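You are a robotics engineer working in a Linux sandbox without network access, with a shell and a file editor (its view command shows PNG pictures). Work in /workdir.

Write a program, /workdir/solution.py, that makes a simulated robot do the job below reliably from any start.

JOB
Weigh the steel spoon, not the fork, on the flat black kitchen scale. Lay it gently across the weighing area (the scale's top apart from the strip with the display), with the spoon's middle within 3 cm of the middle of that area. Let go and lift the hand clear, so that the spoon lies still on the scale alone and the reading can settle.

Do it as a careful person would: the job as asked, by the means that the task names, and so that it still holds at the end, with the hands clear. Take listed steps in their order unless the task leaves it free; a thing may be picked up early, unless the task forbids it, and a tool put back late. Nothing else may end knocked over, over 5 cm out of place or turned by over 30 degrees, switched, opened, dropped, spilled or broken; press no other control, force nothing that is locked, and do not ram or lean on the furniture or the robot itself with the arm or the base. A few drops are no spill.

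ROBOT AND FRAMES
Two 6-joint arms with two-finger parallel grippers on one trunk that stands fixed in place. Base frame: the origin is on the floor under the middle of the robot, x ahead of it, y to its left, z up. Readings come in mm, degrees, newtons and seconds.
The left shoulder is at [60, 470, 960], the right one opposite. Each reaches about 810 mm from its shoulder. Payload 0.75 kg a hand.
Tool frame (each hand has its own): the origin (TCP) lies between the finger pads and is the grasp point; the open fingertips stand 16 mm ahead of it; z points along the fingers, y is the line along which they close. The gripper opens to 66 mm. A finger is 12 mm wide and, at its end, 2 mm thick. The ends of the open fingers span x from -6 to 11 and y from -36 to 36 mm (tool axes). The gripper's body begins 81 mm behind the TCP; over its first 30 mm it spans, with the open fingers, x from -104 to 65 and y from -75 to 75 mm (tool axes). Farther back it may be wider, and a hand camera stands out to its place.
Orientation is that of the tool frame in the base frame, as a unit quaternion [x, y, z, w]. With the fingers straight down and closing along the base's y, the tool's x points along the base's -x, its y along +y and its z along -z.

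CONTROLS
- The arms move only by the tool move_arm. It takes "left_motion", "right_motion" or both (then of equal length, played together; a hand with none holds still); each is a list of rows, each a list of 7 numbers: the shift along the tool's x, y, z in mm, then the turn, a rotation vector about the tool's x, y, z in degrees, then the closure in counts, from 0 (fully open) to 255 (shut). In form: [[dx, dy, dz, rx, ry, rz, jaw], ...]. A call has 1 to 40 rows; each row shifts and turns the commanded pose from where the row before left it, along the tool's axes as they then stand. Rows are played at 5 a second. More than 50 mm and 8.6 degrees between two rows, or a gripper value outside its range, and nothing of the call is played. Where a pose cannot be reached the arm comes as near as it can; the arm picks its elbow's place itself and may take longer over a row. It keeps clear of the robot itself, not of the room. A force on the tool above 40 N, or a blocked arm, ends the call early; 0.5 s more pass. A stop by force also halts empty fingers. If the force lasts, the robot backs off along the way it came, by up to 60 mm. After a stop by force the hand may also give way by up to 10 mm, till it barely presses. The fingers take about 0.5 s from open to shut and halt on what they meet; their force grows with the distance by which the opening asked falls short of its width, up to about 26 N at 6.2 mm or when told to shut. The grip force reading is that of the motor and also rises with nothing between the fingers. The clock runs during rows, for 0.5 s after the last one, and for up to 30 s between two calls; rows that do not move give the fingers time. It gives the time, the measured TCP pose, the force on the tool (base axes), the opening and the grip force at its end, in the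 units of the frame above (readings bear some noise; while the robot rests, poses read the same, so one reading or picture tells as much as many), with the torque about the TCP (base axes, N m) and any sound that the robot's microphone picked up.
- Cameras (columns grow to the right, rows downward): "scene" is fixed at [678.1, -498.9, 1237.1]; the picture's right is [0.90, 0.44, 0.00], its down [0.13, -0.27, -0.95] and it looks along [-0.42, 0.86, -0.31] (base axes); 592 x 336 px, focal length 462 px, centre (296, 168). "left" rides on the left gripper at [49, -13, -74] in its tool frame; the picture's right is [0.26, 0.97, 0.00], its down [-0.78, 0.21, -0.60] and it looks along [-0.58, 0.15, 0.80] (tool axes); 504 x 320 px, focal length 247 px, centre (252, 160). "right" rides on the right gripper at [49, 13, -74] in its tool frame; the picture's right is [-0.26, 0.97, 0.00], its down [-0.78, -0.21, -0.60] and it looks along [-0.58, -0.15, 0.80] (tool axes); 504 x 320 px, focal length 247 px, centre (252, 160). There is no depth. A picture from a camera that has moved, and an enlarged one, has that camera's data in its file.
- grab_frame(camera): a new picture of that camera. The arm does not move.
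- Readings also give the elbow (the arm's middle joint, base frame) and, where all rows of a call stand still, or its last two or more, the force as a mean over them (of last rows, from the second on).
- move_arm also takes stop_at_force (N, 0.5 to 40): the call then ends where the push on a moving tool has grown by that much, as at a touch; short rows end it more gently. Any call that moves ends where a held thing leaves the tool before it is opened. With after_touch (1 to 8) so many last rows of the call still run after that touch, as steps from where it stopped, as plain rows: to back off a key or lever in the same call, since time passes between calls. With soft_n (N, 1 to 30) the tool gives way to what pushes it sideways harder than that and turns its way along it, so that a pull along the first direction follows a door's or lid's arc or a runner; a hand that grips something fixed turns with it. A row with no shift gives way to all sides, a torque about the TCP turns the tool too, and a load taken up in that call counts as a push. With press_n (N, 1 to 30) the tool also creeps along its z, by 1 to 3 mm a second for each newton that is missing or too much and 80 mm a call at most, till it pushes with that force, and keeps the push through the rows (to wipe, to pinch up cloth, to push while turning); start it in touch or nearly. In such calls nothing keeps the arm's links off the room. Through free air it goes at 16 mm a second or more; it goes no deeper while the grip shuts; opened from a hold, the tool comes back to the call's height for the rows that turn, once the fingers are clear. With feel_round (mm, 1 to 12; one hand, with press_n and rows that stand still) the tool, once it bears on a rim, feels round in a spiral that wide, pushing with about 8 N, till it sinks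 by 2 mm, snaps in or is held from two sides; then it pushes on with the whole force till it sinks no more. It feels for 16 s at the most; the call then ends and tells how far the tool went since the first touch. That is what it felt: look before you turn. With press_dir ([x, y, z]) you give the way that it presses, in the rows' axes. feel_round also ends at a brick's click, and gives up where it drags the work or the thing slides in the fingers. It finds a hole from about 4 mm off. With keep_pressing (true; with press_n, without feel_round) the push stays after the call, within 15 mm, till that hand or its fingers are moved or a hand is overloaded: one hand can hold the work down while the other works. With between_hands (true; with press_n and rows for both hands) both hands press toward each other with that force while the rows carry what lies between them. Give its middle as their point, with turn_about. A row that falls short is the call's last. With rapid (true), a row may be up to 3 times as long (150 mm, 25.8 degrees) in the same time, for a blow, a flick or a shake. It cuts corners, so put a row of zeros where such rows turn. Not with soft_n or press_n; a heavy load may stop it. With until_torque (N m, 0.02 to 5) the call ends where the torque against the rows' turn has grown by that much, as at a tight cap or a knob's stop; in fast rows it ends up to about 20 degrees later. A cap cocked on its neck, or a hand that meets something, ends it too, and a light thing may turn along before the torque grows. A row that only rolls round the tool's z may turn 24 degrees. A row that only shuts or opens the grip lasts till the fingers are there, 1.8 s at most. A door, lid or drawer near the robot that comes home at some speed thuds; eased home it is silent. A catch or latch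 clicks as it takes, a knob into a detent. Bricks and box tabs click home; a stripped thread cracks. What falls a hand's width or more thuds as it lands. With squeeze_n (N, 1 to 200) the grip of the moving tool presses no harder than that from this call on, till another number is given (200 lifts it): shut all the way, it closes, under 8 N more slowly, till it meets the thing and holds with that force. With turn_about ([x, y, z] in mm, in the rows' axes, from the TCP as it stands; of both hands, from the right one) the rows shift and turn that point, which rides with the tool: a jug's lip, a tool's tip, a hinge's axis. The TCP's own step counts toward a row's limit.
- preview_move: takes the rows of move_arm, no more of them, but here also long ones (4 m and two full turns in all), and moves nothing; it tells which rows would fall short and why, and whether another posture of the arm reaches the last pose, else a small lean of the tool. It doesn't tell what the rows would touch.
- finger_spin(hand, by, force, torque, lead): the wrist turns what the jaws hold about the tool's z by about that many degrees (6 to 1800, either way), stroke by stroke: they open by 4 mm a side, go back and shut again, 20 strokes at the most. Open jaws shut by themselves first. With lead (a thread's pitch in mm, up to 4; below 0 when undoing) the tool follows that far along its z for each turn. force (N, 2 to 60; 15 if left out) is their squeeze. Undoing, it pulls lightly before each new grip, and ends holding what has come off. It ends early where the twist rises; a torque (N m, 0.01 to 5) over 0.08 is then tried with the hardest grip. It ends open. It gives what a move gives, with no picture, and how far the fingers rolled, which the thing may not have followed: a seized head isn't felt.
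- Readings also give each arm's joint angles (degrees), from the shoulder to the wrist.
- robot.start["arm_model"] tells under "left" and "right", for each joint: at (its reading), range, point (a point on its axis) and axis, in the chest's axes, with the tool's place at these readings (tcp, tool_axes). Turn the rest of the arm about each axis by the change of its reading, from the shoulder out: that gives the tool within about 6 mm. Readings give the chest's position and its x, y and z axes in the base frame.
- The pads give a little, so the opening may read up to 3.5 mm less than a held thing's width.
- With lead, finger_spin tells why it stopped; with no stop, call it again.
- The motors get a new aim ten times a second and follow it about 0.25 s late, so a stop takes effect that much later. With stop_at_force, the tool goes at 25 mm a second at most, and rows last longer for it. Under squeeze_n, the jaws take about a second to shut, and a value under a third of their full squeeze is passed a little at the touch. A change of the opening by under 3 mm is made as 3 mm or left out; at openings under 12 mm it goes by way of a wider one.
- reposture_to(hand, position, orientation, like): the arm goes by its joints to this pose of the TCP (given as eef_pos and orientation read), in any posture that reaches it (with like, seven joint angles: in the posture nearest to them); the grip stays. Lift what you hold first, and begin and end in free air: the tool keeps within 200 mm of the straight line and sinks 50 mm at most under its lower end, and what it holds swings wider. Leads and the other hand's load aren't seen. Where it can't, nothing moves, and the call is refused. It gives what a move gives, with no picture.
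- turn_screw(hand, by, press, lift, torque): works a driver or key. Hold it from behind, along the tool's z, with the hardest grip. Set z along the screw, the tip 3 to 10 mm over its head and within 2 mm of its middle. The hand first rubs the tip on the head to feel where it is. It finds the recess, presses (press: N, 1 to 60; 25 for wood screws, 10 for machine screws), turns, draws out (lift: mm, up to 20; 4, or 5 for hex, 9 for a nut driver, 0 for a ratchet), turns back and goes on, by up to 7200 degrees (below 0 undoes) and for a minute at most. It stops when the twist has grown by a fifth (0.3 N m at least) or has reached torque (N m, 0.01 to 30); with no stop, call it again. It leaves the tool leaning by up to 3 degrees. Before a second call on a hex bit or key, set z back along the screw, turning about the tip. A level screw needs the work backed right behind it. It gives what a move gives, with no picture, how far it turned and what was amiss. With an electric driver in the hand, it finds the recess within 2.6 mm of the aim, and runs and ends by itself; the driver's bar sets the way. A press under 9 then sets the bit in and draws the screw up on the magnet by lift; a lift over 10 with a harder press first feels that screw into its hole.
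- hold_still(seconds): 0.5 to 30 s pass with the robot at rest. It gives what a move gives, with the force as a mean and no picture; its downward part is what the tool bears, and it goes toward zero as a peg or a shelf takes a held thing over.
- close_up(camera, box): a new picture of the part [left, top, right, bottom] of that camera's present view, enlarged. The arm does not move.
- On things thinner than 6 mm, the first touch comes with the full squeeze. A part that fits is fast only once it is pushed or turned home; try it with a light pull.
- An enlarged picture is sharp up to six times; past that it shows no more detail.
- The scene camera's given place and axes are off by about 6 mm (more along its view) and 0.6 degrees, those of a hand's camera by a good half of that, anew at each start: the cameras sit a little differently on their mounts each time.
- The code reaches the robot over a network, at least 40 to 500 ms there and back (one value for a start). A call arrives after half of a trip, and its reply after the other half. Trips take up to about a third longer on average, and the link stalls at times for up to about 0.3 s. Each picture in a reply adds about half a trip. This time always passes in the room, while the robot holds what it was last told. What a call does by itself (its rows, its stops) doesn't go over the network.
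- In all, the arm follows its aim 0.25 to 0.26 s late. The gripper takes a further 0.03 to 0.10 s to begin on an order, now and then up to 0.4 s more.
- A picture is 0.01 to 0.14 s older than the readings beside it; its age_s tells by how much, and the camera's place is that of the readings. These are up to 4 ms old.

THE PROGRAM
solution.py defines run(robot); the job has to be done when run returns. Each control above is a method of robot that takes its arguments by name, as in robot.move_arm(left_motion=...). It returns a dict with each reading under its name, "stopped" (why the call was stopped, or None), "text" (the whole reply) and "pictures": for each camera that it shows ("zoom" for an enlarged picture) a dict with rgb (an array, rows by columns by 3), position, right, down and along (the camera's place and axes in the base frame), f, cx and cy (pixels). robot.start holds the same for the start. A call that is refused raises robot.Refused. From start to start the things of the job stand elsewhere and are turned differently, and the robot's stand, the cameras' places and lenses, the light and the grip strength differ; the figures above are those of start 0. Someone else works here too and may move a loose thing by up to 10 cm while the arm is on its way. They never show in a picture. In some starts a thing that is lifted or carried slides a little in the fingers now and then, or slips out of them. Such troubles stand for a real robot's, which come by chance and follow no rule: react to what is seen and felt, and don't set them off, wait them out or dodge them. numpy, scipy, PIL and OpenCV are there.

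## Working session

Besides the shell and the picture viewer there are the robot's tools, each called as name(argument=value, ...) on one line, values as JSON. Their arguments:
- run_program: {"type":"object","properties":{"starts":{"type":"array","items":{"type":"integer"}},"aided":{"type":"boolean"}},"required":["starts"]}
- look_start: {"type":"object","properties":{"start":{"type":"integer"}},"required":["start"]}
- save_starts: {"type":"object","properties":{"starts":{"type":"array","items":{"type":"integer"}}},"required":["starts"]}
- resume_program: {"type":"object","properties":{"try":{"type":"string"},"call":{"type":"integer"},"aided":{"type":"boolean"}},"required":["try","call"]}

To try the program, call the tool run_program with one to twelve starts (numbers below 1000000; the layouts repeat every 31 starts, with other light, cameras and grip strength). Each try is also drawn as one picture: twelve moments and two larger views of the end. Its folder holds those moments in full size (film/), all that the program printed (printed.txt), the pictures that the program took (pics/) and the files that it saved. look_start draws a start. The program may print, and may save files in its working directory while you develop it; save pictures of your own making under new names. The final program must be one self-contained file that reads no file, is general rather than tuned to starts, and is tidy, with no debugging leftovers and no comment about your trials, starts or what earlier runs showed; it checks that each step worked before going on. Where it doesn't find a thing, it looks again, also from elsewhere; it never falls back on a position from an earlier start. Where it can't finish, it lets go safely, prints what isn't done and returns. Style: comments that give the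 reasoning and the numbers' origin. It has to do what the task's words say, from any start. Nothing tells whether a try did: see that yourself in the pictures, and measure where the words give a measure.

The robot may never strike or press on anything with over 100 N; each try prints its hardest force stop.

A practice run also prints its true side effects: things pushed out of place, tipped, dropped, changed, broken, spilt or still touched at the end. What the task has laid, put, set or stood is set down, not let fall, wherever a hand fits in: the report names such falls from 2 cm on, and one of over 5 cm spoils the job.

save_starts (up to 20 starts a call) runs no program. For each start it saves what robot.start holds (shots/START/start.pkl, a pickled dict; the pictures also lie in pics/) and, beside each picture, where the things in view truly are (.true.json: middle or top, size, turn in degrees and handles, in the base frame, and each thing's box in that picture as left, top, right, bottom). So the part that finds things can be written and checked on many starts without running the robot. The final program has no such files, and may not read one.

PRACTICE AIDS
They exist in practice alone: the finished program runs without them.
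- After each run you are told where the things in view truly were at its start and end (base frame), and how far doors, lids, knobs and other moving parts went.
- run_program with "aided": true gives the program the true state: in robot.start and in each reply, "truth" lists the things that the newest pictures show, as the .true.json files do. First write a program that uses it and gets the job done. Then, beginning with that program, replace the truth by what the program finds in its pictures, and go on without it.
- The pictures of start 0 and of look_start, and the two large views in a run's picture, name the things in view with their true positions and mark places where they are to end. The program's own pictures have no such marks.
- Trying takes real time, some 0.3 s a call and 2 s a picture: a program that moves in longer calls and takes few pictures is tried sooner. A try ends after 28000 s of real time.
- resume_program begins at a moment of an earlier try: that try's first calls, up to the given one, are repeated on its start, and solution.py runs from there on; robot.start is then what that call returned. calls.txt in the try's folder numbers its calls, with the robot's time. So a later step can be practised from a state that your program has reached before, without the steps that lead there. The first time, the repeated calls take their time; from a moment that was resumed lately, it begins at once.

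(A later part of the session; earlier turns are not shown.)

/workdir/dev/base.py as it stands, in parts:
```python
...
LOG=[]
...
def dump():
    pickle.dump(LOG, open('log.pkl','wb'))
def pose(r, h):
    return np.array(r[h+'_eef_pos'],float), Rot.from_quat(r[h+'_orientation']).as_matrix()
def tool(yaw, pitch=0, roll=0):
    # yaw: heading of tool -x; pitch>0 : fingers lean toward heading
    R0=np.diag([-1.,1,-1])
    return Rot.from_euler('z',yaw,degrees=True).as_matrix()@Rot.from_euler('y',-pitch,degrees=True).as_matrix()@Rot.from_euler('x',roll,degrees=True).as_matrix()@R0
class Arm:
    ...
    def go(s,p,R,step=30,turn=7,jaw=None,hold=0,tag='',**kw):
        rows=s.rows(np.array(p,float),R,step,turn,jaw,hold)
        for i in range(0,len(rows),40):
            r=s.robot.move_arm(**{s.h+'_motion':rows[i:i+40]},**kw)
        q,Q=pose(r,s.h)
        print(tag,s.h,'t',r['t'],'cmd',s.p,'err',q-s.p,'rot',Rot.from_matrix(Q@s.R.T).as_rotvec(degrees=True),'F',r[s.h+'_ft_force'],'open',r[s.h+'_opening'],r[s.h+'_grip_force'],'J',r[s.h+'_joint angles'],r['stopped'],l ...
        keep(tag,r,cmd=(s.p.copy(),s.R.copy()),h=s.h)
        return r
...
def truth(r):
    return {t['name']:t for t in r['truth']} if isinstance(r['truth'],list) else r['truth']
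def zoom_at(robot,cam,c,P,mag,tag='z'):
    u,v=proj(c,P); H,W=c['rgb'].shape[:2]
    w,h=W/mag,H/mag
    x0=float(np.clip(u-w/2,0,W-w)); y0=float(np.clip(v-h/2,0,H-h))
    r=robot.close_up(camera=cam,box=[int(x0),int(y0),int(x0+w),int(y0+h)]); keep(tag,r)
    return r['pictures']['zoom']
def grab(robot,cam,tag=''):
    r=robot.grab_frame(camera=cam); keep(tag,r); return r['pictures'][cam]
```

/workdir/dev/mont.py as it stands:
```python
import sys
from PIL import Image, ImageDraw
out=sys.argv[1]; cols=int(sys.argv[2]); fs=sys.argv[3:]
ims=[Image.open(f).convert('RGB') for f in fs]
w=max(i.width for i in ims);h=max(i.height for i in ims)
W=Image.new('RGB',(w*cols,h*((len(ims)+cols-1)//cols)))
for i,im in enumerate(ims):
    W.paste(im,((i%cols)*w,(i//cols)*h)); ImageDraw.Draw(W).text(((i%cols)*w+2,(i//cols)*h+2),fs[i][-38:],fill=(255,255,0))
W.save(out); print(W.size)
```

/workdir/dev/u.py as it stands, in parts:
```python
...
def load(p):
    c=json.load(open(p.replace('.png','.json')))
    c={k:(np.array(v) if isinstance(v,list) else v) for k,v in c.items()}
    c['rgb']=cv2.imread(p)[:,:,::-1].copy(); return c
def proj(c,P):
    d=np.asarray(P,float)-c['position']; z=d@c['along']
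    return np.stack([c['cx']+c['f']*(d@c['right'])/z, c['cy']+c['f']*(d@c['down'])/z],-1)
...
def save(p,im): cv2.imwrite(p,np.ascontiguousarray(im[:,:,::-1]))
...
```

View /workdir/dev/m.png

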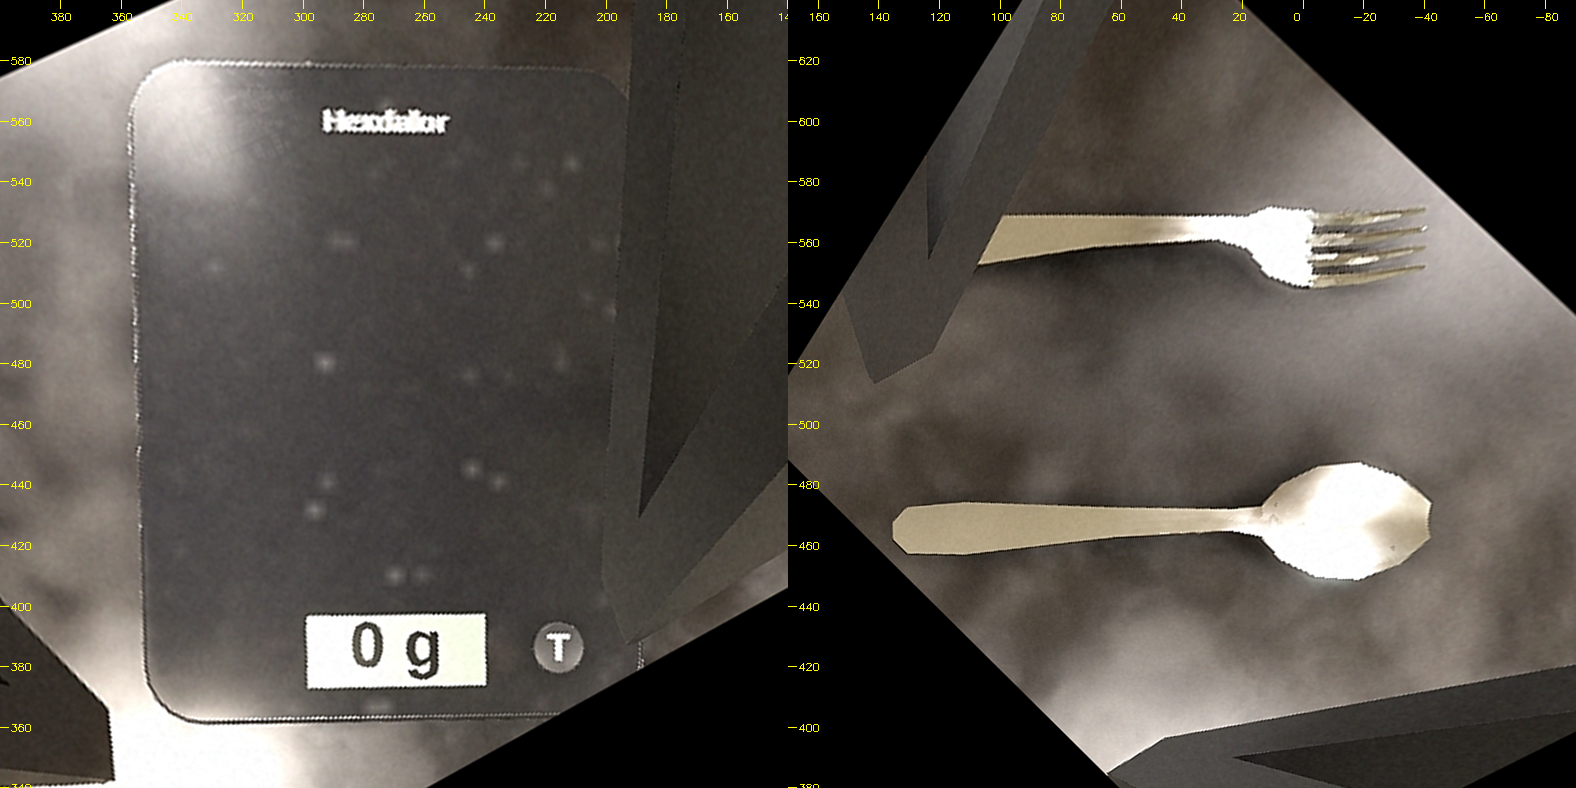

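```bash
cd /workdir; cat > dev/e1.py <<'E'
def run(robot):
    T=truth(robot.start)
    sp=np.array(T['dessert spoon']['centre']); g=np.array(T['kitchen scale pan']['top'])
    L=Arm(robot,'left');R=Arm(robot,'right')
    sc=robot.start['pictures']['scene']
    r=R.go([330,-400,1120],tool(20),tag='park')
    Q=tool(-90,20)
    r=L.go([sp[0],sp[1]+60,1050],Q,tag='a',jaw=255)
    grab(robot,'left')
    r=L.go([sp[0],sp[1],950],Q,tag='a',jaw=100,hold=2)
    grab(robot,'left')
    r=L.go([sp[0],sp[1],930],Q,tag='a',step=5)
    for z in range(927,902,-3):
        r=L.go([sp[0],sp[1],z],Q,tag='dn',step=5,hold=2)
    grab(robot,'left'); zoom_at(robot,'scene',sc,sp,4)
    r=L.go([sp[0],sp[1],910],Q,tag='up',step=5,hold=2)
    r=L.go([sp[0],sp[1],910],Q,tag='shut',jaw=255,hold=5)
    grab(robot,'left'); zoom_at(robot,'scene',sc,sp,4)
    r=L.go([sp[0],sp[1],955],Q,tag='lift',step=10)
    grab(robot,'left'); zoom_at(robot,'scene',sc,sp,4)
    r=L.go([g[0]-18,g[1]+30,965],Q,tag='carry',step=20)
    grab(robot,'left')
    r=L.go([g[0],g[1],950],Q,tag='carry',step=20)
    grab(robot,'left')
    for z in range(941,920,-3):
        r=L.go([g[0],g[1],z],Q,tag='dn',step=5,hold=4)
        zoom_at(robot,'scene',sc,g-[50,0,0],3)
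    r=L.go([g[0],g[1],928],Q,tag='up',step=5,hold=2)
    r=L.go([g[0],g[1],928],Q,tag='open',jaw=130,hold=4)
    r=L.go([g[0],g[1],1000],Q,tag='lift',step=10)
    r=L.go([g[0]-50,g[1]+50,1100],tool(-60,0),tag='lift',jaw=0,hold=5)
    grab(robot,'left')
    dump()
E
cat dev/base.py dev/e1.py > solution.py
```

```text
(no output)
```

run_program(starts=[0], aided=true)

```text
start 0: the program ran to its end; ended at 54 s after 47 calls; force stops 0; side effects: none; picture: runs/005_start0/film.png
truly, at the start (base frame, mm): dessert spoon middle [465.0, 38.0, 906.0], turned -90.0 degrees; kitchen scale pan top [488.0, 264.0, 918.0], turned -90.0 degrees; kitchen scale tare button middle [384.0, 209.0, 919.0], slid to -0.0 (shut 0.0, open 2.0); kitchen scale middle [470.0, 264.0, 909.0], turned -90.0 degrees; fork middle [560.0, 44.0, 906.0], turned -90.0 degrees
truly, at the end (base frame, mm): dessert spoon middle [492.0, 269.0, 924.0], turned -89.0 degrees; kitchen scale pan top [488.0, 264.0, 918.0], turned -90.0 degrees; kitchen scale middle [470.0, 264.0, 909.0], turned -90.0 degrees; kitchen scale tare button middle [384.0, 209.0, 919.0], slid to -0.0 (shut 0.0, open 2.0); fork middle [560.0, 44.0, 906.0], turned -90.0 degrees; caddy lid middle [834.0, 285.0, 1145.0], turned to -0.0 degrees (shut 0.0, open 75.0); food waste caddy middle [835.0, 285.0, 1008.0], turned -98.0 degrees
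truly, parts that move: kitchen scale tare button slides from 0 (shut) to 2 (open) mm: -0 at the start, -0 to -0 on the way, -0 at the end; caddy lid turns from 0 (shut) to 75 (open) degrees: -0 at the start, -0 to -0 on the way, -0 at the end; end cupboard door turns from 0 (shut) to 105 (open) degrees: 0 at the start, 0 to 0 on the way, 0 at the end
] None []
shut left t 25.3 cmd [465.  38. 910.] err [2.2 0.7 4.7] rot [-0.2 -0.3  0.1] F [-9.3, 9.7, 1.2] open 11.6 25.5 J [41.8, 42.5, 0.0, 54.9, 15.7, 69.3, -52.1] None []
lift left t 27.5 cmd [465.  38. 955.] err [ 0.2  1.4 -6.4] rot [ 0.4  0.7 -0. ] F [-14.1, 12.6, -6.7] open 11.6 25.9 J [41.8, 42.6, 0.0, 48.2, 15.2, 77.0, -50.1] None []
carry left t 31.1 cmd [470. 294. 965.] err [  2.5  -2.2 -11.6] rot [ 0.3  1.6 -0. ] F [17.7, -4.9, -1.9] open 11.4 25.8 J [14.9, 17.2, 0.0, 89.8, 20.6, 70.5, -81.5] None []
carry left t 32.4 cmd [488. 264. 950.] err [-2.6  1.6  2.8] rot [-0.2  0.6 -0.1] F [-14.1, 5.5, -0.5] open 11.3 26.0 J [17.6, 20.2, 0.0, 85.4, 20.6, 70.0, -78.9] None []
dn left t 34.4 cmd [488. 264. 941.] err [1.2 0.4 5.6] rot [-0.2 -0.  -0. ] F [2.5, 0.3, 5.4] open 11.2 26.2 J [17.7, 20.9, 0.0, 85.6, 20.7, 68.5, -79.1] None []
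dn left t 36.3 cmd [488. 264. 938.] err [1.2 0.3 6. ] rot [-0.3 -0.1  0. ] F [1.0, 0.3, 6.4] open 10.8 26.0 J [17.7, 21.1, 0.0, 85.8, 20.8, 68.1, -79.4] None []
dn left t 38.1 cmd [488. 264. 935.] err [ 1.5 -0.1  7.2] rot [-0.4 -0.2  0. ] F [2.5, 0.2, 6.5] open 10.8 26.0 J [17.7, 21.2, 0.0, 86.1, 20.9, 67.6, -79.6] None []
dn left t 40.0 cmd [488. 264. 932.] err [ 2.  -0.3  7.8] rot [-0.4 -0.2  0. ] F [1.3, 0.6, 6.8] open 10.8 26.0 J [17.7, 21.3, 0.0, 86.3, 21.0, 67.2, -79.8] None []
dn left t 41.8 cmd [488. 264. 929.] err [ 1.4 -0.2  7.2] rot [-0.4 -0.2  0. ] F [1.3, 0.6, 6.7] open 10.8 26.2 J [17.7, 21.5, 0.0, 86.7, 21.1, 66.6, -79.9] None []
dn left t 43.7 cmd [488. 264. 926.] err [ 1.5 -0.2  8. ] rot [-0.4 -0.3  0.1] F [1.5, 0.6, 9.2] open 10.8 25.7 J [17.7, 21.6, 0.0, 87.1, 21.2, 66.2, -80.1] None []
dn left t 45.5 cmd [488. 264. 923.] err [ 2.2 -1.1 10.9] rot [-0.7 -0.3  0.1] F [3.8, 0.9, 12.8] open 10.8 26.1 J [17.7, 21.6, 0.0, 87.1, 21.4, 65.9, -80.2] None []
up left t 47.0 cmd [488. 264. 928.] err [ 2.1 -1.2  6. ] rot [-0.7 -0.3  0.1] F [-5.5, 3.0, 3.6] open 10.8 26.5 J [17.7, 21.6, 0.0, 87.1, 21.4, 65.9, -80.2] None []
open left t 48.8 cmd [488. 264. 928.] err [ 1.4 -0.9  5.6] rot [-0.5 -0.2  0.3] F [-4.4, 1.9, 1.4] open 32.8 0.0 J [17.7, 21.6, 0.0, 87.1, 21.3, 66.1, -80.0] None []
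lift left t 51.1 cmd [ 488.  264. 1000.] err [ -0.1  -0.5 -16.6] rot [0.3 2.2 0.2] F [2.5, -1.1, -8.5] open 32.8 0.1 J [17.8, 20.5, 0.0, 78.9, 19.9, 77.3, -75.7] None []
lift left t 53.9 cmd [ 438.  314. 1100.] err [  5.1  -0.9 -10.6] rot [0.2 1.7 0.1] F [1.7, 0.5, -7.7] open 65.8 0.1 J [22.0, 12.7, 0.0, 67.8, 0.5, 101.2, -37.8] None []
```

```bash
cd /workdir; head -16 runs/005_start0/printed.txt | cut -c1-130; python3 dev/mont.py dev/m.png 4 $(ls runs/005_start0/pics/*_left.png | tail -n +2); python3 - <<'E'
from PIL import Image
import glob
fs=sorted(glob.glob('runs/005_start0/pics/*_zoom.png'))
W=Image.new('RGB',(400*5,227*2))
for i,f in enumerate(fs): W.paste(Image.open(f).resize((400,227)),((i%5)*400,(i//5)*227))
m=Image.open('dev/m.png'); Z=Image.new('RGB',(m.width,m.height+454)); Z.paste(m,(0,0)); Z.paste(W,(0,m.height)); Z.save('dev/m.png')
E
```

```text
park right t 3.0 cmd [ 330. -400. 1120.] err [ 2.9  0.5 -2.6] rot [0.8 0.  0. ] F [13.1, 3.2, 7.4] open 66.0 0.1 J [13.8, -13.9, 0
a left t 6.5 cmd [ 465.   98. 1050.] err [-1.8  0.   2. ] rot [ 0.  -0.2  0.1] F [-20.5, 14.2, -10.4] open 0.0 21.2 J [37.1, 32.0,
a left t 8.6 cmd [465.  38. 950.] err [1.5 2.6 5.8] rot [-0.1 -0.3 -0. ] F [-0.3, 1.1, 5.0] open 40.0 0.0 J [41.7, 41.4, 0.0, 49.0
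a left t 10.2 cmd [465.  38. 930.] err [2.4 2.3 6.1] rot [ 0.  -0.4  0.3] F [2.6, 0.0, 5.0] open 40.0 0.2 J [41.7, 41.8, 0.0, 52.0
dn left t 11.5 cmd [465.  38. 927.] err [2.1 2.1 5.9] rot [ 0.1 -0.3  0.1] F [1.7, -1.7, 5.0] open 40.0 0.0 J [41.7, 41.8, 0.0, 52
dn left t 12.7 cmd [465.  38. 924.] err [2.1 1.4 5.8] rot [ 0.  -0.4  0.2] F [2.1, -1.3, 5.9] open 40.0 0.1 J [41.8, 42.1, 0.0, 52
dn left t 14.0 cmd [465.  38. 921.] err [2.1 1.4 5.4] rot [ 0.  -0.4  0.2] F [2.5, -1.6, 6.7] open 40.0 0.0 J [41.8, 42.1, 0.0, 53
dn left t 15.2 cmd [465.  38. 918.] err [1.6 1.6 5.4] rot [-0.  -0.3  0.3] F [1.8, -1.6, 5.1] open 40.0 0.0 J [41.8, 42.1, 0.0, 53
dn left t 16.4 cmd [465.  38. 915.] err [2.1 1.  5.9] rot [ 0.1 -0.3  0.3] F [0.0, 0.5, 5.3] open 40.0 0.1 J [41.8, 42.4, 0.0, 53.
dn left t 17.7 cmd [465.  38. 912.] err [1.9 1.1 6.1] rot [-0.  -0.3  0.2] F [1.8, -0.4, 5.9] open 40.0 0.1 J [41.8, 42.4, 0.0, 54
dn left t 18.9 cmd [465.  38. 909.] err [1.9 1.  6.3] rot [ 0.  -0.4  0.3] F [3.1, -0.8, 7.7] open 39.9 0.0 J [41.8, 42.4, 0.0, 54
dn left t 20.2 cmd [465.  38. 906.] err [2.4 1.  9.1] rot [-0.1 -0.3  0.5] F [8.0, -4.7, 13.8] open 39.2 0.1 J [41.8, 42.4, 0.0, 5
dn left t 21.4 cmd [465.  38. 903.] err [ 2.6  0.7 11.9] rot [-0.3 -0.3  0.4] F [8.2, -5.9, 17.5] open 38.9 0.0 J [41.7, 42.4, 0.0
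up left t 23.3 cmd [465.  38. 910.] err [2.1 0.8 5.1] rot [-0.2 -0.3  0.4] F [-12.3, 12.3, 2.1] open 39.6 0.1 J [41.8, 42.4, 0.0, 
shut left t 25.3 cmd [465.  38. 910.] err [2.2 0.7 4.7] rot [-0.2 -0.3  0.1] F [-9.3, 9.7, 1.2] open 11.6 25.5 J [41.8, 42.5, 0.0,
lift left t 27.5 cmd [465.  38. 955.] err [ 0.2  1.4 -6.4] rot [ 0.4  0.7 -0. ] F [-14.1, 12.6, -6.7] open 11.6 25.9 J [41.8, 42.6
(2016, 640)
```

View /workdir/dev/m.png

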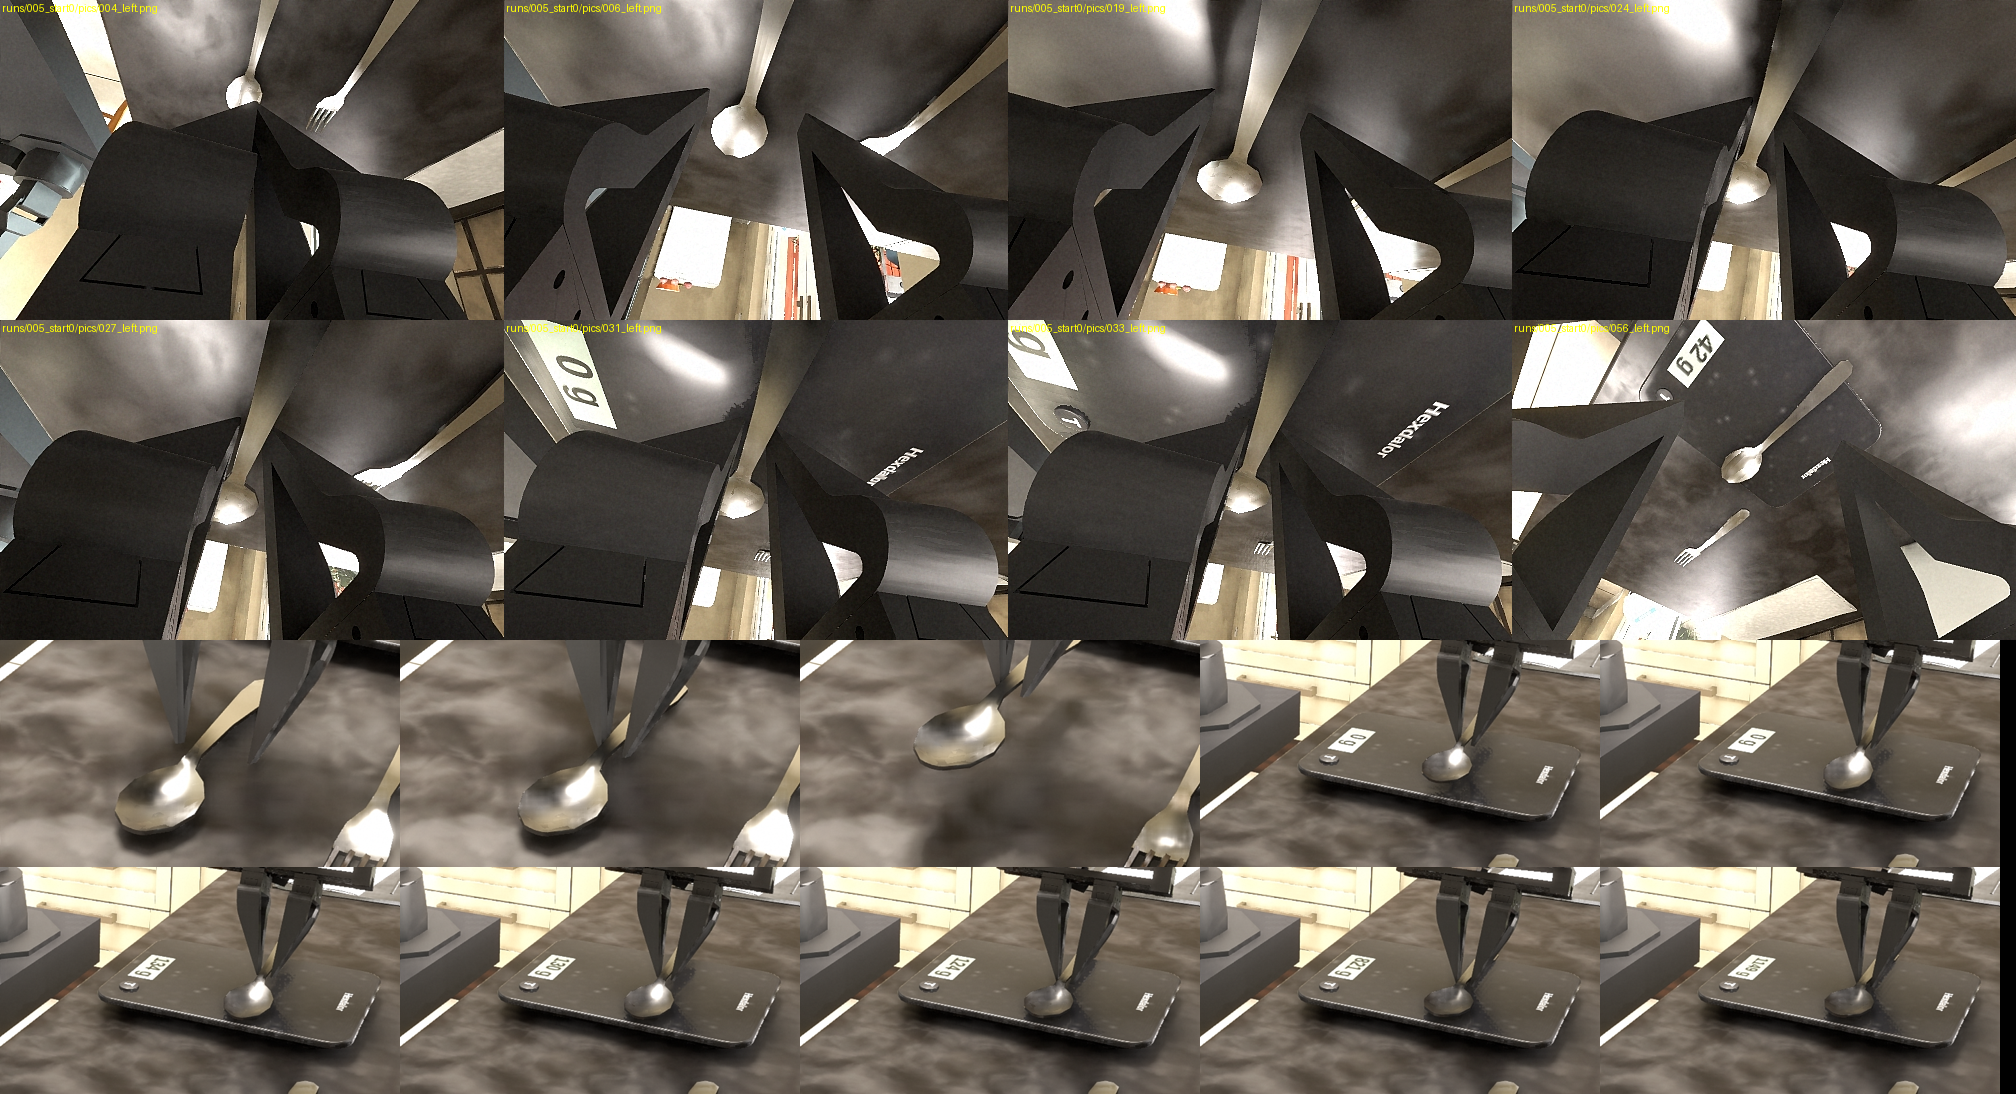

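```bash
cd /workdir; cat >> dev/base.py <<'E'
SH={'left':np.array([60,470,960.]),'right':np.array([60,-470,960.])}
def reach(h,p,R): return np.linalg.norm(p-200*R[:,2]-SH[h])
def goto(robot,h,r,p,R,jaw,tol=3,n=3,step=30):
    for k in range(n):
        q,Q=pose(r,h)
        rv=Rot.from_matrix(Q.T@R).as_rotvec(degrees=True); d=np.array(p)-q
        if k and np.linalg.norm(d)<tol: break
        m=max(1,int(np.ceil(max(np.linalg.norm(d)/step,np.linalg.norm(rv)/7))))
        rows=[];C=Q
        for i in range(m):
            rows.append([*map(float,C.T@d/m),*map(float,rv/m),jaw]); C=C@Rot.from_rotvec(rv/m,degrees=True).as_matrix()
        r=robot.move_arm(**{h+'_motion':rows+[[0]*6+[jaw]]})
        for key in r:
            if 'reach' in key: print(key,r[key])
        if r['stopped']: print('STOP',r['stopped'])
    return r
def viewpose(h,T,head,dist):
    for pitch in range(0,45,5):
        R=tool(head,pitch); cam=np.array([49,-13 if h=='left' else 13,-74.])
        d=np.array([-0.42,0.1 if h=='left' else -0.1,0.9]); d/=np.linalg.norm(d)
        p=np.array(T)-R@(cam+d*dist)
        if reach(h,p,R)<575: return p,R
    return None
def grasp_pitch(h,G,head):
    for pitch in range(0,40,5):
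        R=tool(head,pitch); p=G-16*R[:,2]+[0,0,35]
        if reach(h,p,R)<580: return pitch
E
cat > dev/e1.py <<'E'
def shot(robot,h,r,tag):
    g=robot.grab_frame(camera=h); LOG.append(dict(tag=tag,h=h,pic=g['pictures'][h],r={k:v for k,v in r.items() if k!='pictures'},truth=g['truth'])); return g
def run(robot):
    T=truth(robot.start); r=robot.start
    def upd(g):
        T.update(truth(g)); return np.array(T['dessert spoon']['centre']),np.array(T['kitchen scale']['centre'])
    sp,sc=upd(r)
    r=goto(robot,'right',r,[330,-400,1120],tool(20),0,n=1)
    for tgt,head in [([470,260,900],-20),([470,0,900],-55)]:
        p,R=viewpose('left',tgt,head,370); r=goto(robot,'left',r,p,R,0,n=1); sp,sc=upd(shot(robot,'left',r,'survey'))
    p,R=viewpose('left',sc-[30,0,0],-20,300); r=goto(robot,'left',r,p,R,0,n=1); sp,sc=upd(shot(robot,'left',r,'scale'))
    v=viewpose('left',sp,-75,280)
    if v: r=goto(robot,'left',r,*v,0,n=1); sp,sc=upd(shot(robot,'left',r,'look'))
    G=np.array([sp[0],sp[1]-12,900]); 
    pt=grasp_pitch('left',G,-90); print('pitch',pt)
    if pt is not None:
        R=tool(-90,pt)
        r=goto(robot,'left',r,G-16*R[:,2]+[0,15,70],R,0); shot(robot,'left',r,'hover70')
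        r=goto(robot,'left',r,G-16*R[:,2]+[0,0,30],R,130); shot(robot,'left',r,'hover30')
        r=goto(robot,'left',r,G-16*R[:,2]+[0,0,70],R,130,n=1)
    else: R=tool(-90,10)
    r=goto(robot,'left',r,np.array([sc[0]-10,sc[1]+40,955])-16*R[:,2],R,220); shot(robot,'left',r,'carry')
    r=goto(robot,'left',r,[300,350,1130],tool(-20),0,n=1)
    v=viewpose('right',sp,60,280)
    if v: r=goto(robot,'right',r,*v,0,n=1); sp,sc=upd(shot(robot,'right',r,'look'))
    G=np.array([sp[0],sp[1]-12,900]); 
    pt=grasp_pitch('right',G,90); print('pitch',pt)
    if pt is not None:
        R=tool(90,pt)
        r=goto(robot,'right',r,G-16*R[:,2]+[0,-50,90],R,0); shot(robot,'right',r,'hover70')
        r=goto(robot,'right',r,G-16*R[:,2]+[0,0,30],R,130); shot(robot,'right',r,'hover30')
    dump()
E
cat dev/base.py dev/e1.py > solution.py
```

```text
(no output)
```

run_program(starts=[1,2,5,6,7,11,14,21,23,29], aided=true)

```text
start 1: the program ran to its end; ended at 34 s after 30 calls; force stops 0; side effects: none; picture: runs/006_start1/film.png
truly, at the start (base frame, mm): dessert spoon middle [428.0, -44.0, 906.0], turned -90.0 degrees; kitchen scale pan top [488.0, 171.0, 918.0], turned -90.0 degrees; kitchen scale tare button middle [384.0, 116.0, 919.0], slid to -0.0 (shut 0.0, open 2.0); kitchen scale middle [470.0, 171.0, 909.0], turned -90.0 degrees; fork middle [560.0, -49.0, 906.0], turned -90.0 degrees
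truly, at the end (base frame, mm): dessert spoon middle [428.0, -44.0, 906.0], turned -90.0 degrees; kitchen scale pan top [488.0, 171.0, 918.0], turned -90.0 degrees; fork middle [560.0, -49.0, 906.0], turned -90.0 degrees; kitchen scale tare button middle [384.0, 116.0, 919.0], slid to -0.0 (shut 0.0, open 2.0); kitchen scale middle [470.0, 171.0, 909.0], turned -90.0 degrees; tea towel middle [816.0, -16.0, 901.0], its own corners [[756.0, 162.0, 901.0], [732.0, -178.0, 901.0], [736.0, -180.0, 902.0], [761.0, 158.0, 903.0]], 55% lying open
truly, parts that move: kitchen scale tare button slides from 0 (shut) to 2 (open) mm: -0 at the start, -0 to -0 on the way, -0 at the end; caddy lid turns from 0 (shut) to 75 (open) degrees: -0 at the start, -0 to -0 on the way, -0 at the end
pitch 35
pitch 5

start 2: the program ran to its end; ended at 37 s after 29 calls; force stops 0; side effects: none; picture: runs/006_start2/film.png
truly, at the start (base frame, mm): dessert spoon middle [432.0, -40.0, 906.0], turned -90.0 degrees; kitchen scale pan top [538.0, 160.0, 918.0], turned -90.0 degrees; kitchen scale tare button middle [434.0, 105.0, 919.0], slid to -0.0 (shut 0.0, open 2.0); kitchen scale middle [520.0, 160.0, 909.0], turned -90.0 degrees; fork middle [610.0, -60.0, 906.0], turned -90.0 degrees
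truly, at the end (base frame, mm): dessert spoon middle [432.0, -40.0, 906.0], turned -90.0 degrees; kitchen scale pan top [538.0, 160.0, 918.0], turned -90.0 degrees; kitchen scale tare button middle [434.0, 105.0, 919.0], slid to -0.0 (shut 0.0, open 2.0); fork middle [610.0, -60.0, 906.0], turned -90.0 degrees; kitchen scale middle [520.0, 160.0, 909.0], turned -90.0 degrees; tea towel middle [866.0, -66.0, 901.0], its own corners [[806.0, 112.0, 901.0], [782.0, -228.0, 901.0], [786.0, -230.0, 902.0], [811.0, 108.0, 903.0]], 55% lying open
truly, parts that move: kitchen scale tare button slides from 0 (shut) to 2 (open) mm: -0 at the start, -0 to -0 on the way, -0 at the end; caddy lid turns from 0 (shut) to 75 (open) degrees: -0 at the start, -0 to -0 on the way, -0 at the end
pitch 30
pitch 5

start 5: the program ran to its end; ended at 36 s after 28 calls; force stops 0; side effects: none; picture: runs/006_start5/film.png
truly, at the start (base frame, mm): dessert spoon middle [422.0, -16.0, 906.0], turned -90.0 degrees; kitchen scale pan top [448.0, 230.0, 918.0], turned -90.0 degrees; kitchen scale tare button middle [344.0, 175.0, 919.0], slid to -0.0 (shut 0.0, open 2.0); kitchen scale middle [430.0, 230.0, 909.0], turned -90.0 degrees; fork middle [520.0, 10.0, 906.0], turned -90.0 degrees
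truly, at the end (base frame, mm): dessert spoon middle [422.0, -16.0, 906.0], turned -90.0 degrees; kitchen scale pan top [448.0, 230.0, 918.0], turned -90.0 degrees; fork middle [520.0, 10.0, 906.0], turned -90.0 degrees; kitchen scale tare button middle [344.0, 175.0, 919.0], slid to -0.0 (shut 0.0, open 2.0); kitchen scale middle [430.0, 230.0, 909.0], turned -90.0 degrees; tea towel middle [816.0, -66.0, 901.0], its own corners [[756.0, 112.0, 901.0], [732.0, -228.0, 901.0], [736.0, -230.0, 902.0], [761.0, 108.0, 903.0]], 55% lying open
truly, parts that move: kitchen scale tare button slides from 0 (shut) to 2 (open) mm: -0 at the start, -0 to -0 on the way, -0 at the end
pitch 25
pitch 10

start 6: the program ran to its end; ended at 46 s after 28 calls; force stops 0; side effects: none; picture: runs/006_start6/film.png
truly, at the start (base frame, mm): dessert spoon middle [349.0, 29.0, 906.0], turned -90.0 degrees; kitchen scale pan top [488.0, 340.0, 918.0], turned -90.0 degrees; kitchen scale tare button middle [384.0, 285.0, 919.0], slid to -0.0 (shut 0.0, open 2.0); kitchen scale middle [470.0, 340.0, 909.0], turned -90.0 degrees; fork middle [560.0, 120.0, 906.0], turned -90.0 degrees
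truly, at the end (base frame, mm): dessert spoon middle [349.0, 29.0, 906.0], turned -90.0 degrees; kitchen scale pan top [488.0, 340.0, 918.0], turned -90.0 degrees; fork middle [560.0, 120.0, 906.0], turned -90.0 degrees; kitchen scale tare button middle [384.0, 285.0, 919.0], slid to -0.0 (shut 0.0, open 2.0); kitchen scale middle [470.0, 340.0, 909.0], turned -90.0 degrees
truly, parts that move: kitchen scale tare button slides from 0 (shut) to 2 (open) mm: -0 at the start, -0 to -0 on the way, -0 at the end; end cupboard door turns from 0 (shut) to 105 (open) degrees: 0 at the start, 0 to 0 on the way, 0 at the end
pitch 0
pitch 10

start 7: the program ran to its end; ended at 30 s after 22 calls; force stops 0; side effects: none; picture: runs/006_start7/film.png
truly, at the start (base frame, mm): dessert spoon middle [412.0, -97.0, 906.0], turned -90.0 degrees; kitchen scale pan top [488.0, 167.0, 918.0], turned -90.0 degrees; kitchen scale tare button middle [384.0, 112.0, 919.0], slid to -0.0 (shut 0.0, open 2.0); kitchen scale middle [470.0, 167.0, 909.0], turned -90.0 degrees; fork middle [560.0, -53.0, 906.0], turned -90.0 degrees
truly, at the end (base frame, mm): dessert spoon middle [412.0, -97.0, 906.0], turned -90.0 degrees; kitchen scale pan top [488.0, 167.0, 918.0], turned -90.0 degrees; fork middle [560.0, -53.0, 906.0], turned -90.0 degrees; kitchen scale tare button middle [384.0, 112.0, 919.0], slid to -0.0 (shut 0.0, open 2.0); kitchen scale middle [470.0, 167.0, 909.0], turned -90.0 degrees; tea towel middle [816.0, -66.0, 901.0], its own corners [[756.0, 112.0, 901.0], [732.0, -228.0, 901.0], [736.0, -230.0, 902.0], [761.0, 108.0, 903.0]], 55% lying open
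truly, parts that move: kitchen scale tare button slides from 0 (shut) to 2 (open) mm: -0 at the start, -0 to -0 on the way, -0 at the end
pitch None
pitch 0

start 11: the program ran to its end; ended at 32 s after 25 calls; force stops 0; side effects: none; picture: runs/006_start11/film.png
truly, at the start (base frame, mm): dessert spoon middle [342.0, 62.0, 906.0], turned -90.0 degrees; kitchen scale pan top [488.0, 312.0, 918.0], turned -90.0 degrees; kitchen scale tare button middle [384.0, 257.0, 919.0], slid to -0.0 (shut 0.0, open 2.0); kitchen scale middle [470.0, 312.0, 909.0], turned -90.0 degrees; fork middle [560.0, 92.0, 906.0], turned -90.0 degrees
truly, at the end (base frame, mm): dessert spoon middle [352.0, 2.0, 906.0], turned -90.0 degrees; kitchen scale pan top [488.0, 312.0, 918.0], turned -90.0 degrees; fork middle [560.0, 92.0, 906.0], turned -90.0 degrees; kitchen scale tare button middle [384.0, 257.0, 919.0], slid to -0.0 (shut 0.0, open 2.0); kitchen scale middle [470.0, 312.0, 909.0], turned -90.0 degrees
truly, parts that move: kitchen scale tare button slides from 0 (shut) to 2 (open) mm: -0 at the start, -0 to -0 on the way, -0 at the end; end cupboard door turns from 0 (shut) to 105 (open) degrees: 0 at the start, 0 to 0 on the way, 0 at the end; caddy lid turns from 0 (shut) to 75 (open) degrees: -0 at the start, -0 to -0 on the way, -0 at the end
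pitch 0
pitch 0

start 14: the program ran to its end; ended at 37 s after 28 calls; force stops 0; side effects: none; picture: runs/006_start14/film.png
truly, at the start (base frame, mm): dessert spoon middle [372.0, 111.0, 906.0], turned -90.0 degrees; kitchen scale pan top [553.0, 280.0, 918.0], turned -90.0 degrees; kitchen scale tare button middle [449.0, 225.0, 919.0], slid to -0.0 (shut 0.0, open 2.0); kitchen scale middle [535.0, 280.0, 909.0], turned -90.0 degrees; fork middle [625.0, 60.0, 906.0], turned -90.0 degrees
truly, at the end (base frame, mm): dessert spoon middle [372.0, 111.0, 906.0], turned -90.0 degrees; kitchen scale pan top [553.0, 280.0, 918.0], turned -90.0 degrees; kitchen scale tare button middle [449.0, 225.0, 919.0], slid to -0.0 (shut 0.0, open 2.0); kitchen scale middle [535.0, 280.0, 909.0], turned -90.0 degrees; fork middle [625.0, 60.0, 906.0], turned -90.0 degrees
truly, parts that move: kitchen scale tare button slides from 0 (shut) to 2 (open) mm: -0 at the start, -0 to -0 on the way, -0 at the end; caddy lid turns from 0 (shut) to 75 (open) degrees: -0 at the start, -0 to -0 on the way, -0 at the end; end cupboard door turns from 0 (shut) to 105 (open) degrees: 0 at the start, 0 to 0 on the way, 0 at the end
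pitch 0
pitch 30

start 21: the program ran to its end; ended at 32 s after 21 calls; force stops 0; side effects: none; picture: runs/006_start21/film.png
truly, at the start (base frame, mm): dessert spoon middle [450.0, -110.0, 906.0], turned -90.0 degrees; kitchen scale pan top [538.0, 98.0, 918.0], turned -90.0 degrees; kitchen scale tare button middle [434.0, 43.0, 919.0], slid to -0.0 (shut 0.0, open 2.0); kitchen scale middle [520.0, 98.0, 909.0], turned -90.0 degrees; fork middle [610.0, -122.0, 906.0], turned -90.0 degrees
truly, at the end (base frame, mm): dessert spoon middle [450.0, -110.0, 906.0], turned -90.0 degrees; kitchen scale pan top [538.0, 98.0, 918.0], turned -90.0 degrees; fork middle [610.0, -122.0, 906.0], turned -90.0 degrees; kitchen scale tare button middle [434.0, 43.0, 919.0], slid to -0.0 (shut 0.0, open 2.0); kitchen scale middle [520.0, 98.0, 909.0], turned -90.0 degrees; tea towel middle [866.0, -66.0, 901.0], its own corners [[806.0, 112.0, 901.0], [782.0, -228.0, 901.0], [786.0, -230.0, 902.0], [811.0, 108.0, 903.0]], 55% lying open
truly, parts that move: kitchen scale tare button slides from 0 (shut) to 2 (open) mm: -0 at the start, -0 to -0 on the way, -0 at the end; caddy lid turns from 0 (shut) to 75 (open) degrees: -0 at the start, -0 to -0 on the way, -0 at the end
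pitch None
pitch 0

start 23: the program ran to its end; ended at 22 s after 15 calls; force stops 0; side effects: none; picture: runs/006_start23/film.png
truly, at the start (base frame, mm): dessert spoon middle [566.0, -81.0, 906.0], turned -90.0 degrees; kitchen scale pan top [538.0, 149.0, 918.0], turned -90.0 degrees; kitchen scale tare button middle [434.0, 94.0, 919.0], slid to -0.0 (shut 0.0, open 2.0); kitchen scale middle [520.0, 149.0, 909.0], turned -90.0 degrees; fork middle [610.0, -71.0, 906.0], turned -90.0 degrees
truly, at the end (base frame, mm): dessert spoon middle [566.0, -81.0, 906.0], turned -90.0 degrees; kitchen scale pan top [538.0, 149.0, 918.0], turned -90.0 degrees; fork middle [610.0, -71.0, 906.0], turned -90.0 degrees; kitchen scale middle [520.0, 149.0, 909.0], turned -90.0 degrees; tea towel middle [866.0, -66.0, 901.0], its own corners [[806.0, 112.0, 901.0], [782.0, -228.0, 901.0], [786.0, -230.0, 902.0], [811.0, 108.0, 903.0]], 55% lying open
truly, parts that move: kitchen scale tare button slides from 0 (shut) to 2 (open) mm: -0 at the start, -0 to -0 on the way, -0 at the end; caddy lid turns from 0 (shut) to 75 (open) degrees: -0 at the start, -0 to -0 on the way, -0 at the end
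pitch None
pitch None

start 29: the program ran to its end; ended at 37 s after 21 calls; force stops 0; side effects: none; picture: runs/006_start29/film.png
truly, at the start (base frame, mm): dessert spoon middle [448.0, -108.0, 906.0], turned -90.0 degrees; kitchen scale pan top [454.0, 230.0, 918.0], turned -90.0 degrees; kitchen scale tare button middle [350.0, 175.0, 919.0], slid to -0.0 (shut 0.0, open 2.0); kitchen scale middle [436.0, 230.0, 909.0], turned -90.0 degrees; fork middle [526.0, 10.0, 906.0], turned -90.0 degrees
truly, at the end (base frame, mm): dessert spoon middle [448.0, -108.0, 906.0], turned -90.0 degrees; fork middle [526.0, 10.0, 906.0], turned -90.0 degrees; kitchen scale middle [436.0, 230.0, 909.0], turned -90.0 degrees; tea towel middle [816.0, -66.0, 901.0], its own corners [[756.0, 112.0, 901.0], [732.0, -228.0, 901.0], [736.0, -230.0, 902.0], [761.0, 108.0, 903.0]], 55% lying open
truly, parts that move: kitchen scale tare button slides from 0 (shut) to 2 (open) mm: -0 at the start, -0 to -0 on the way, -0 at the end; caddy lid turns from 0 (shut) to 75 (open) degrees: -0 at the start, -0 to -0 on the way, -0 at the end
pitch None
pitch 0
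```

```bash
cd /workdir; cat > dev/sheet.py <<'E'
import sys,pickle,numpy as np,cv2
rows=[]
for d in sys.argv[2:]:
    L=pickle.load(open(d+'/log.pkl','rb'))
    ims=[]
    for e in L:
        if 'pic' in e:
            im=cv2.resize(e['pic']['rgb'],None,fx=0.66,fy=0.66,interpolation=cv2.INTER_AREA)
            cv2.putText(im,d[-7:]+e['h'][0]+e['tag'],(2,205),0,0.45,(255,255,0)); ims.append(im)
    rows+=ims
C=6
while len(rows)%C: rows.append(rows[0]*0)
cv2.imwrite(sys.argv[1],np.vstack([np.hstack(rows[i:i+C]) for i in range(0,len(rows),C)])[:,:,::-1])
E
python3 dev/sheet.py dev/m.png runs/006_start{1,2,14}
```

```text
(no output)
```

View /workdir/dev/m.png

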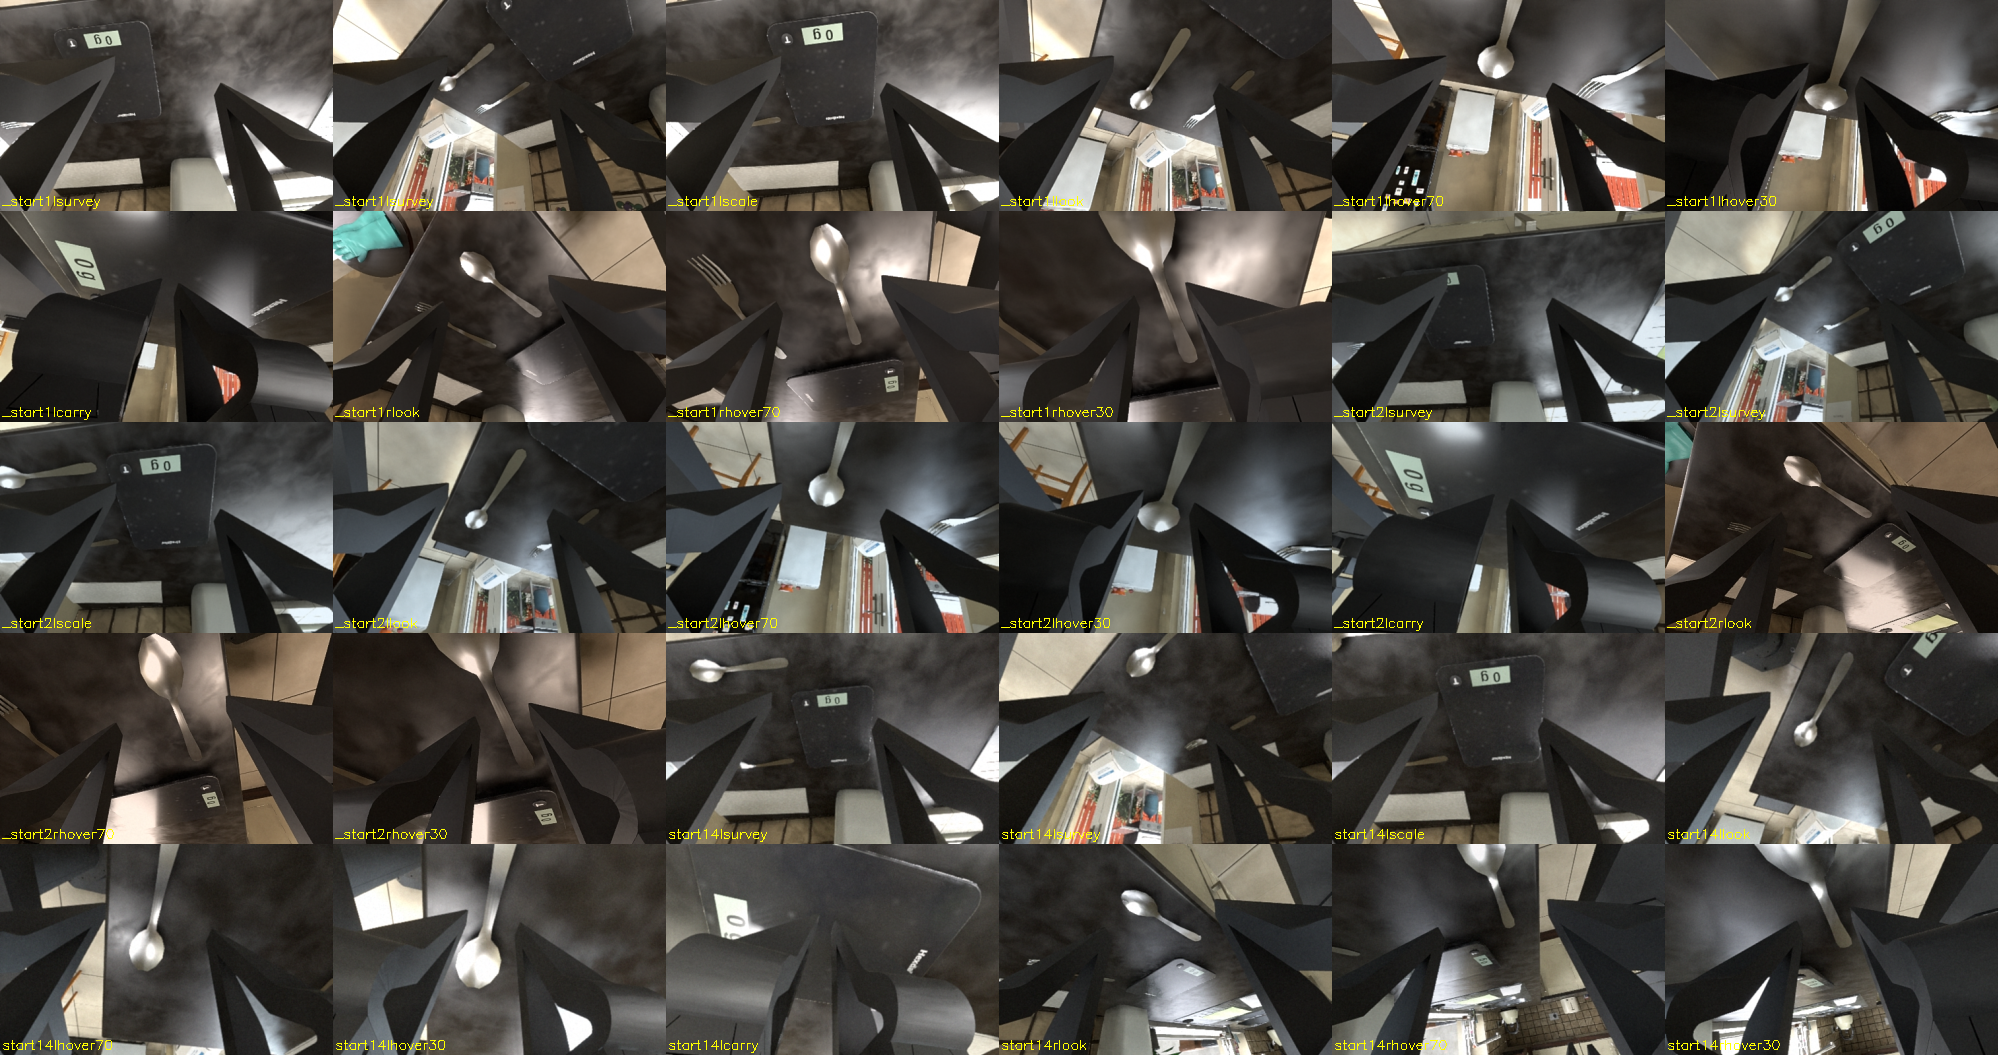

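```bash
cd /workdir; cat > dev/fing.py <<'E'
import sys; sys.path.insert(0,'dev')
from u import *
S={}
for d in sorted(glob.glob('runs/006_*')):
    for e in pickle.load(open(d+'/log.pkl','rb')):
        if 'pic' in e:
            S.setdefault((e['h'],int(round(e['r'][e['h']+'_opening']/4))),[]).append(e)
print({k:len(v) for k,v in S.items()})
FING=np.array([(7,0,17),(-7,0,17),(7,4,17),(-7,0,-20),(-12,0,-50),(22,12,-25),(26,32,-35),(26,40,-45),(20,45,-60),(-10,45,-60)],float)
ims=[]
for k,v in S.items():
    if len(v)<4: continue
    m=np.percentile([e['pic']['rgb'].mean(2) for e in v],70,axis=0)
    im=cv2.cvtColor(np.clip(m*2,0,255).astype(np.uint8),cv2.COLOR_GRAY2RGB)
    e=v[0];h=e['h'];p=np.array(e['r'][h+'_eef_pos']);R=Rot.from_quat(e['r'][h+'_orientation']).as_matrix();o=e['r'][h+'_opening']
    for s in(1,-1):
        P=(FING+[0,o/2,0])*[1,s,1]
        uv=proj(e['pic'],p+P@R.T)
        cv2.polylines(im,[cv2.convexHull(uv.astype(np.int32))],True,(255,0,0))
        for i,q in enumerate(uv): cv2.putText(im,str(i),tuple(np.clip(q,-999,999).astype(int)),0,0.35,(255,255,0))
    ims.append(im)
while len(ims)%3: ims.append(ims[0]*0)
save('dev/m.png',np.vstack([np.hstack(ims[i:i+3]) for i in range(0,len(ims),3)]))
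E
python3 dev/fing.py
```

```text
{('left', 16): 38, ('left', 8): 6, ('left', 2): 9, ('right', 16): 15, ('right', 8): 9, ('left', 3): 1, ('left', 17): 8, ('right', 17): 4}
```

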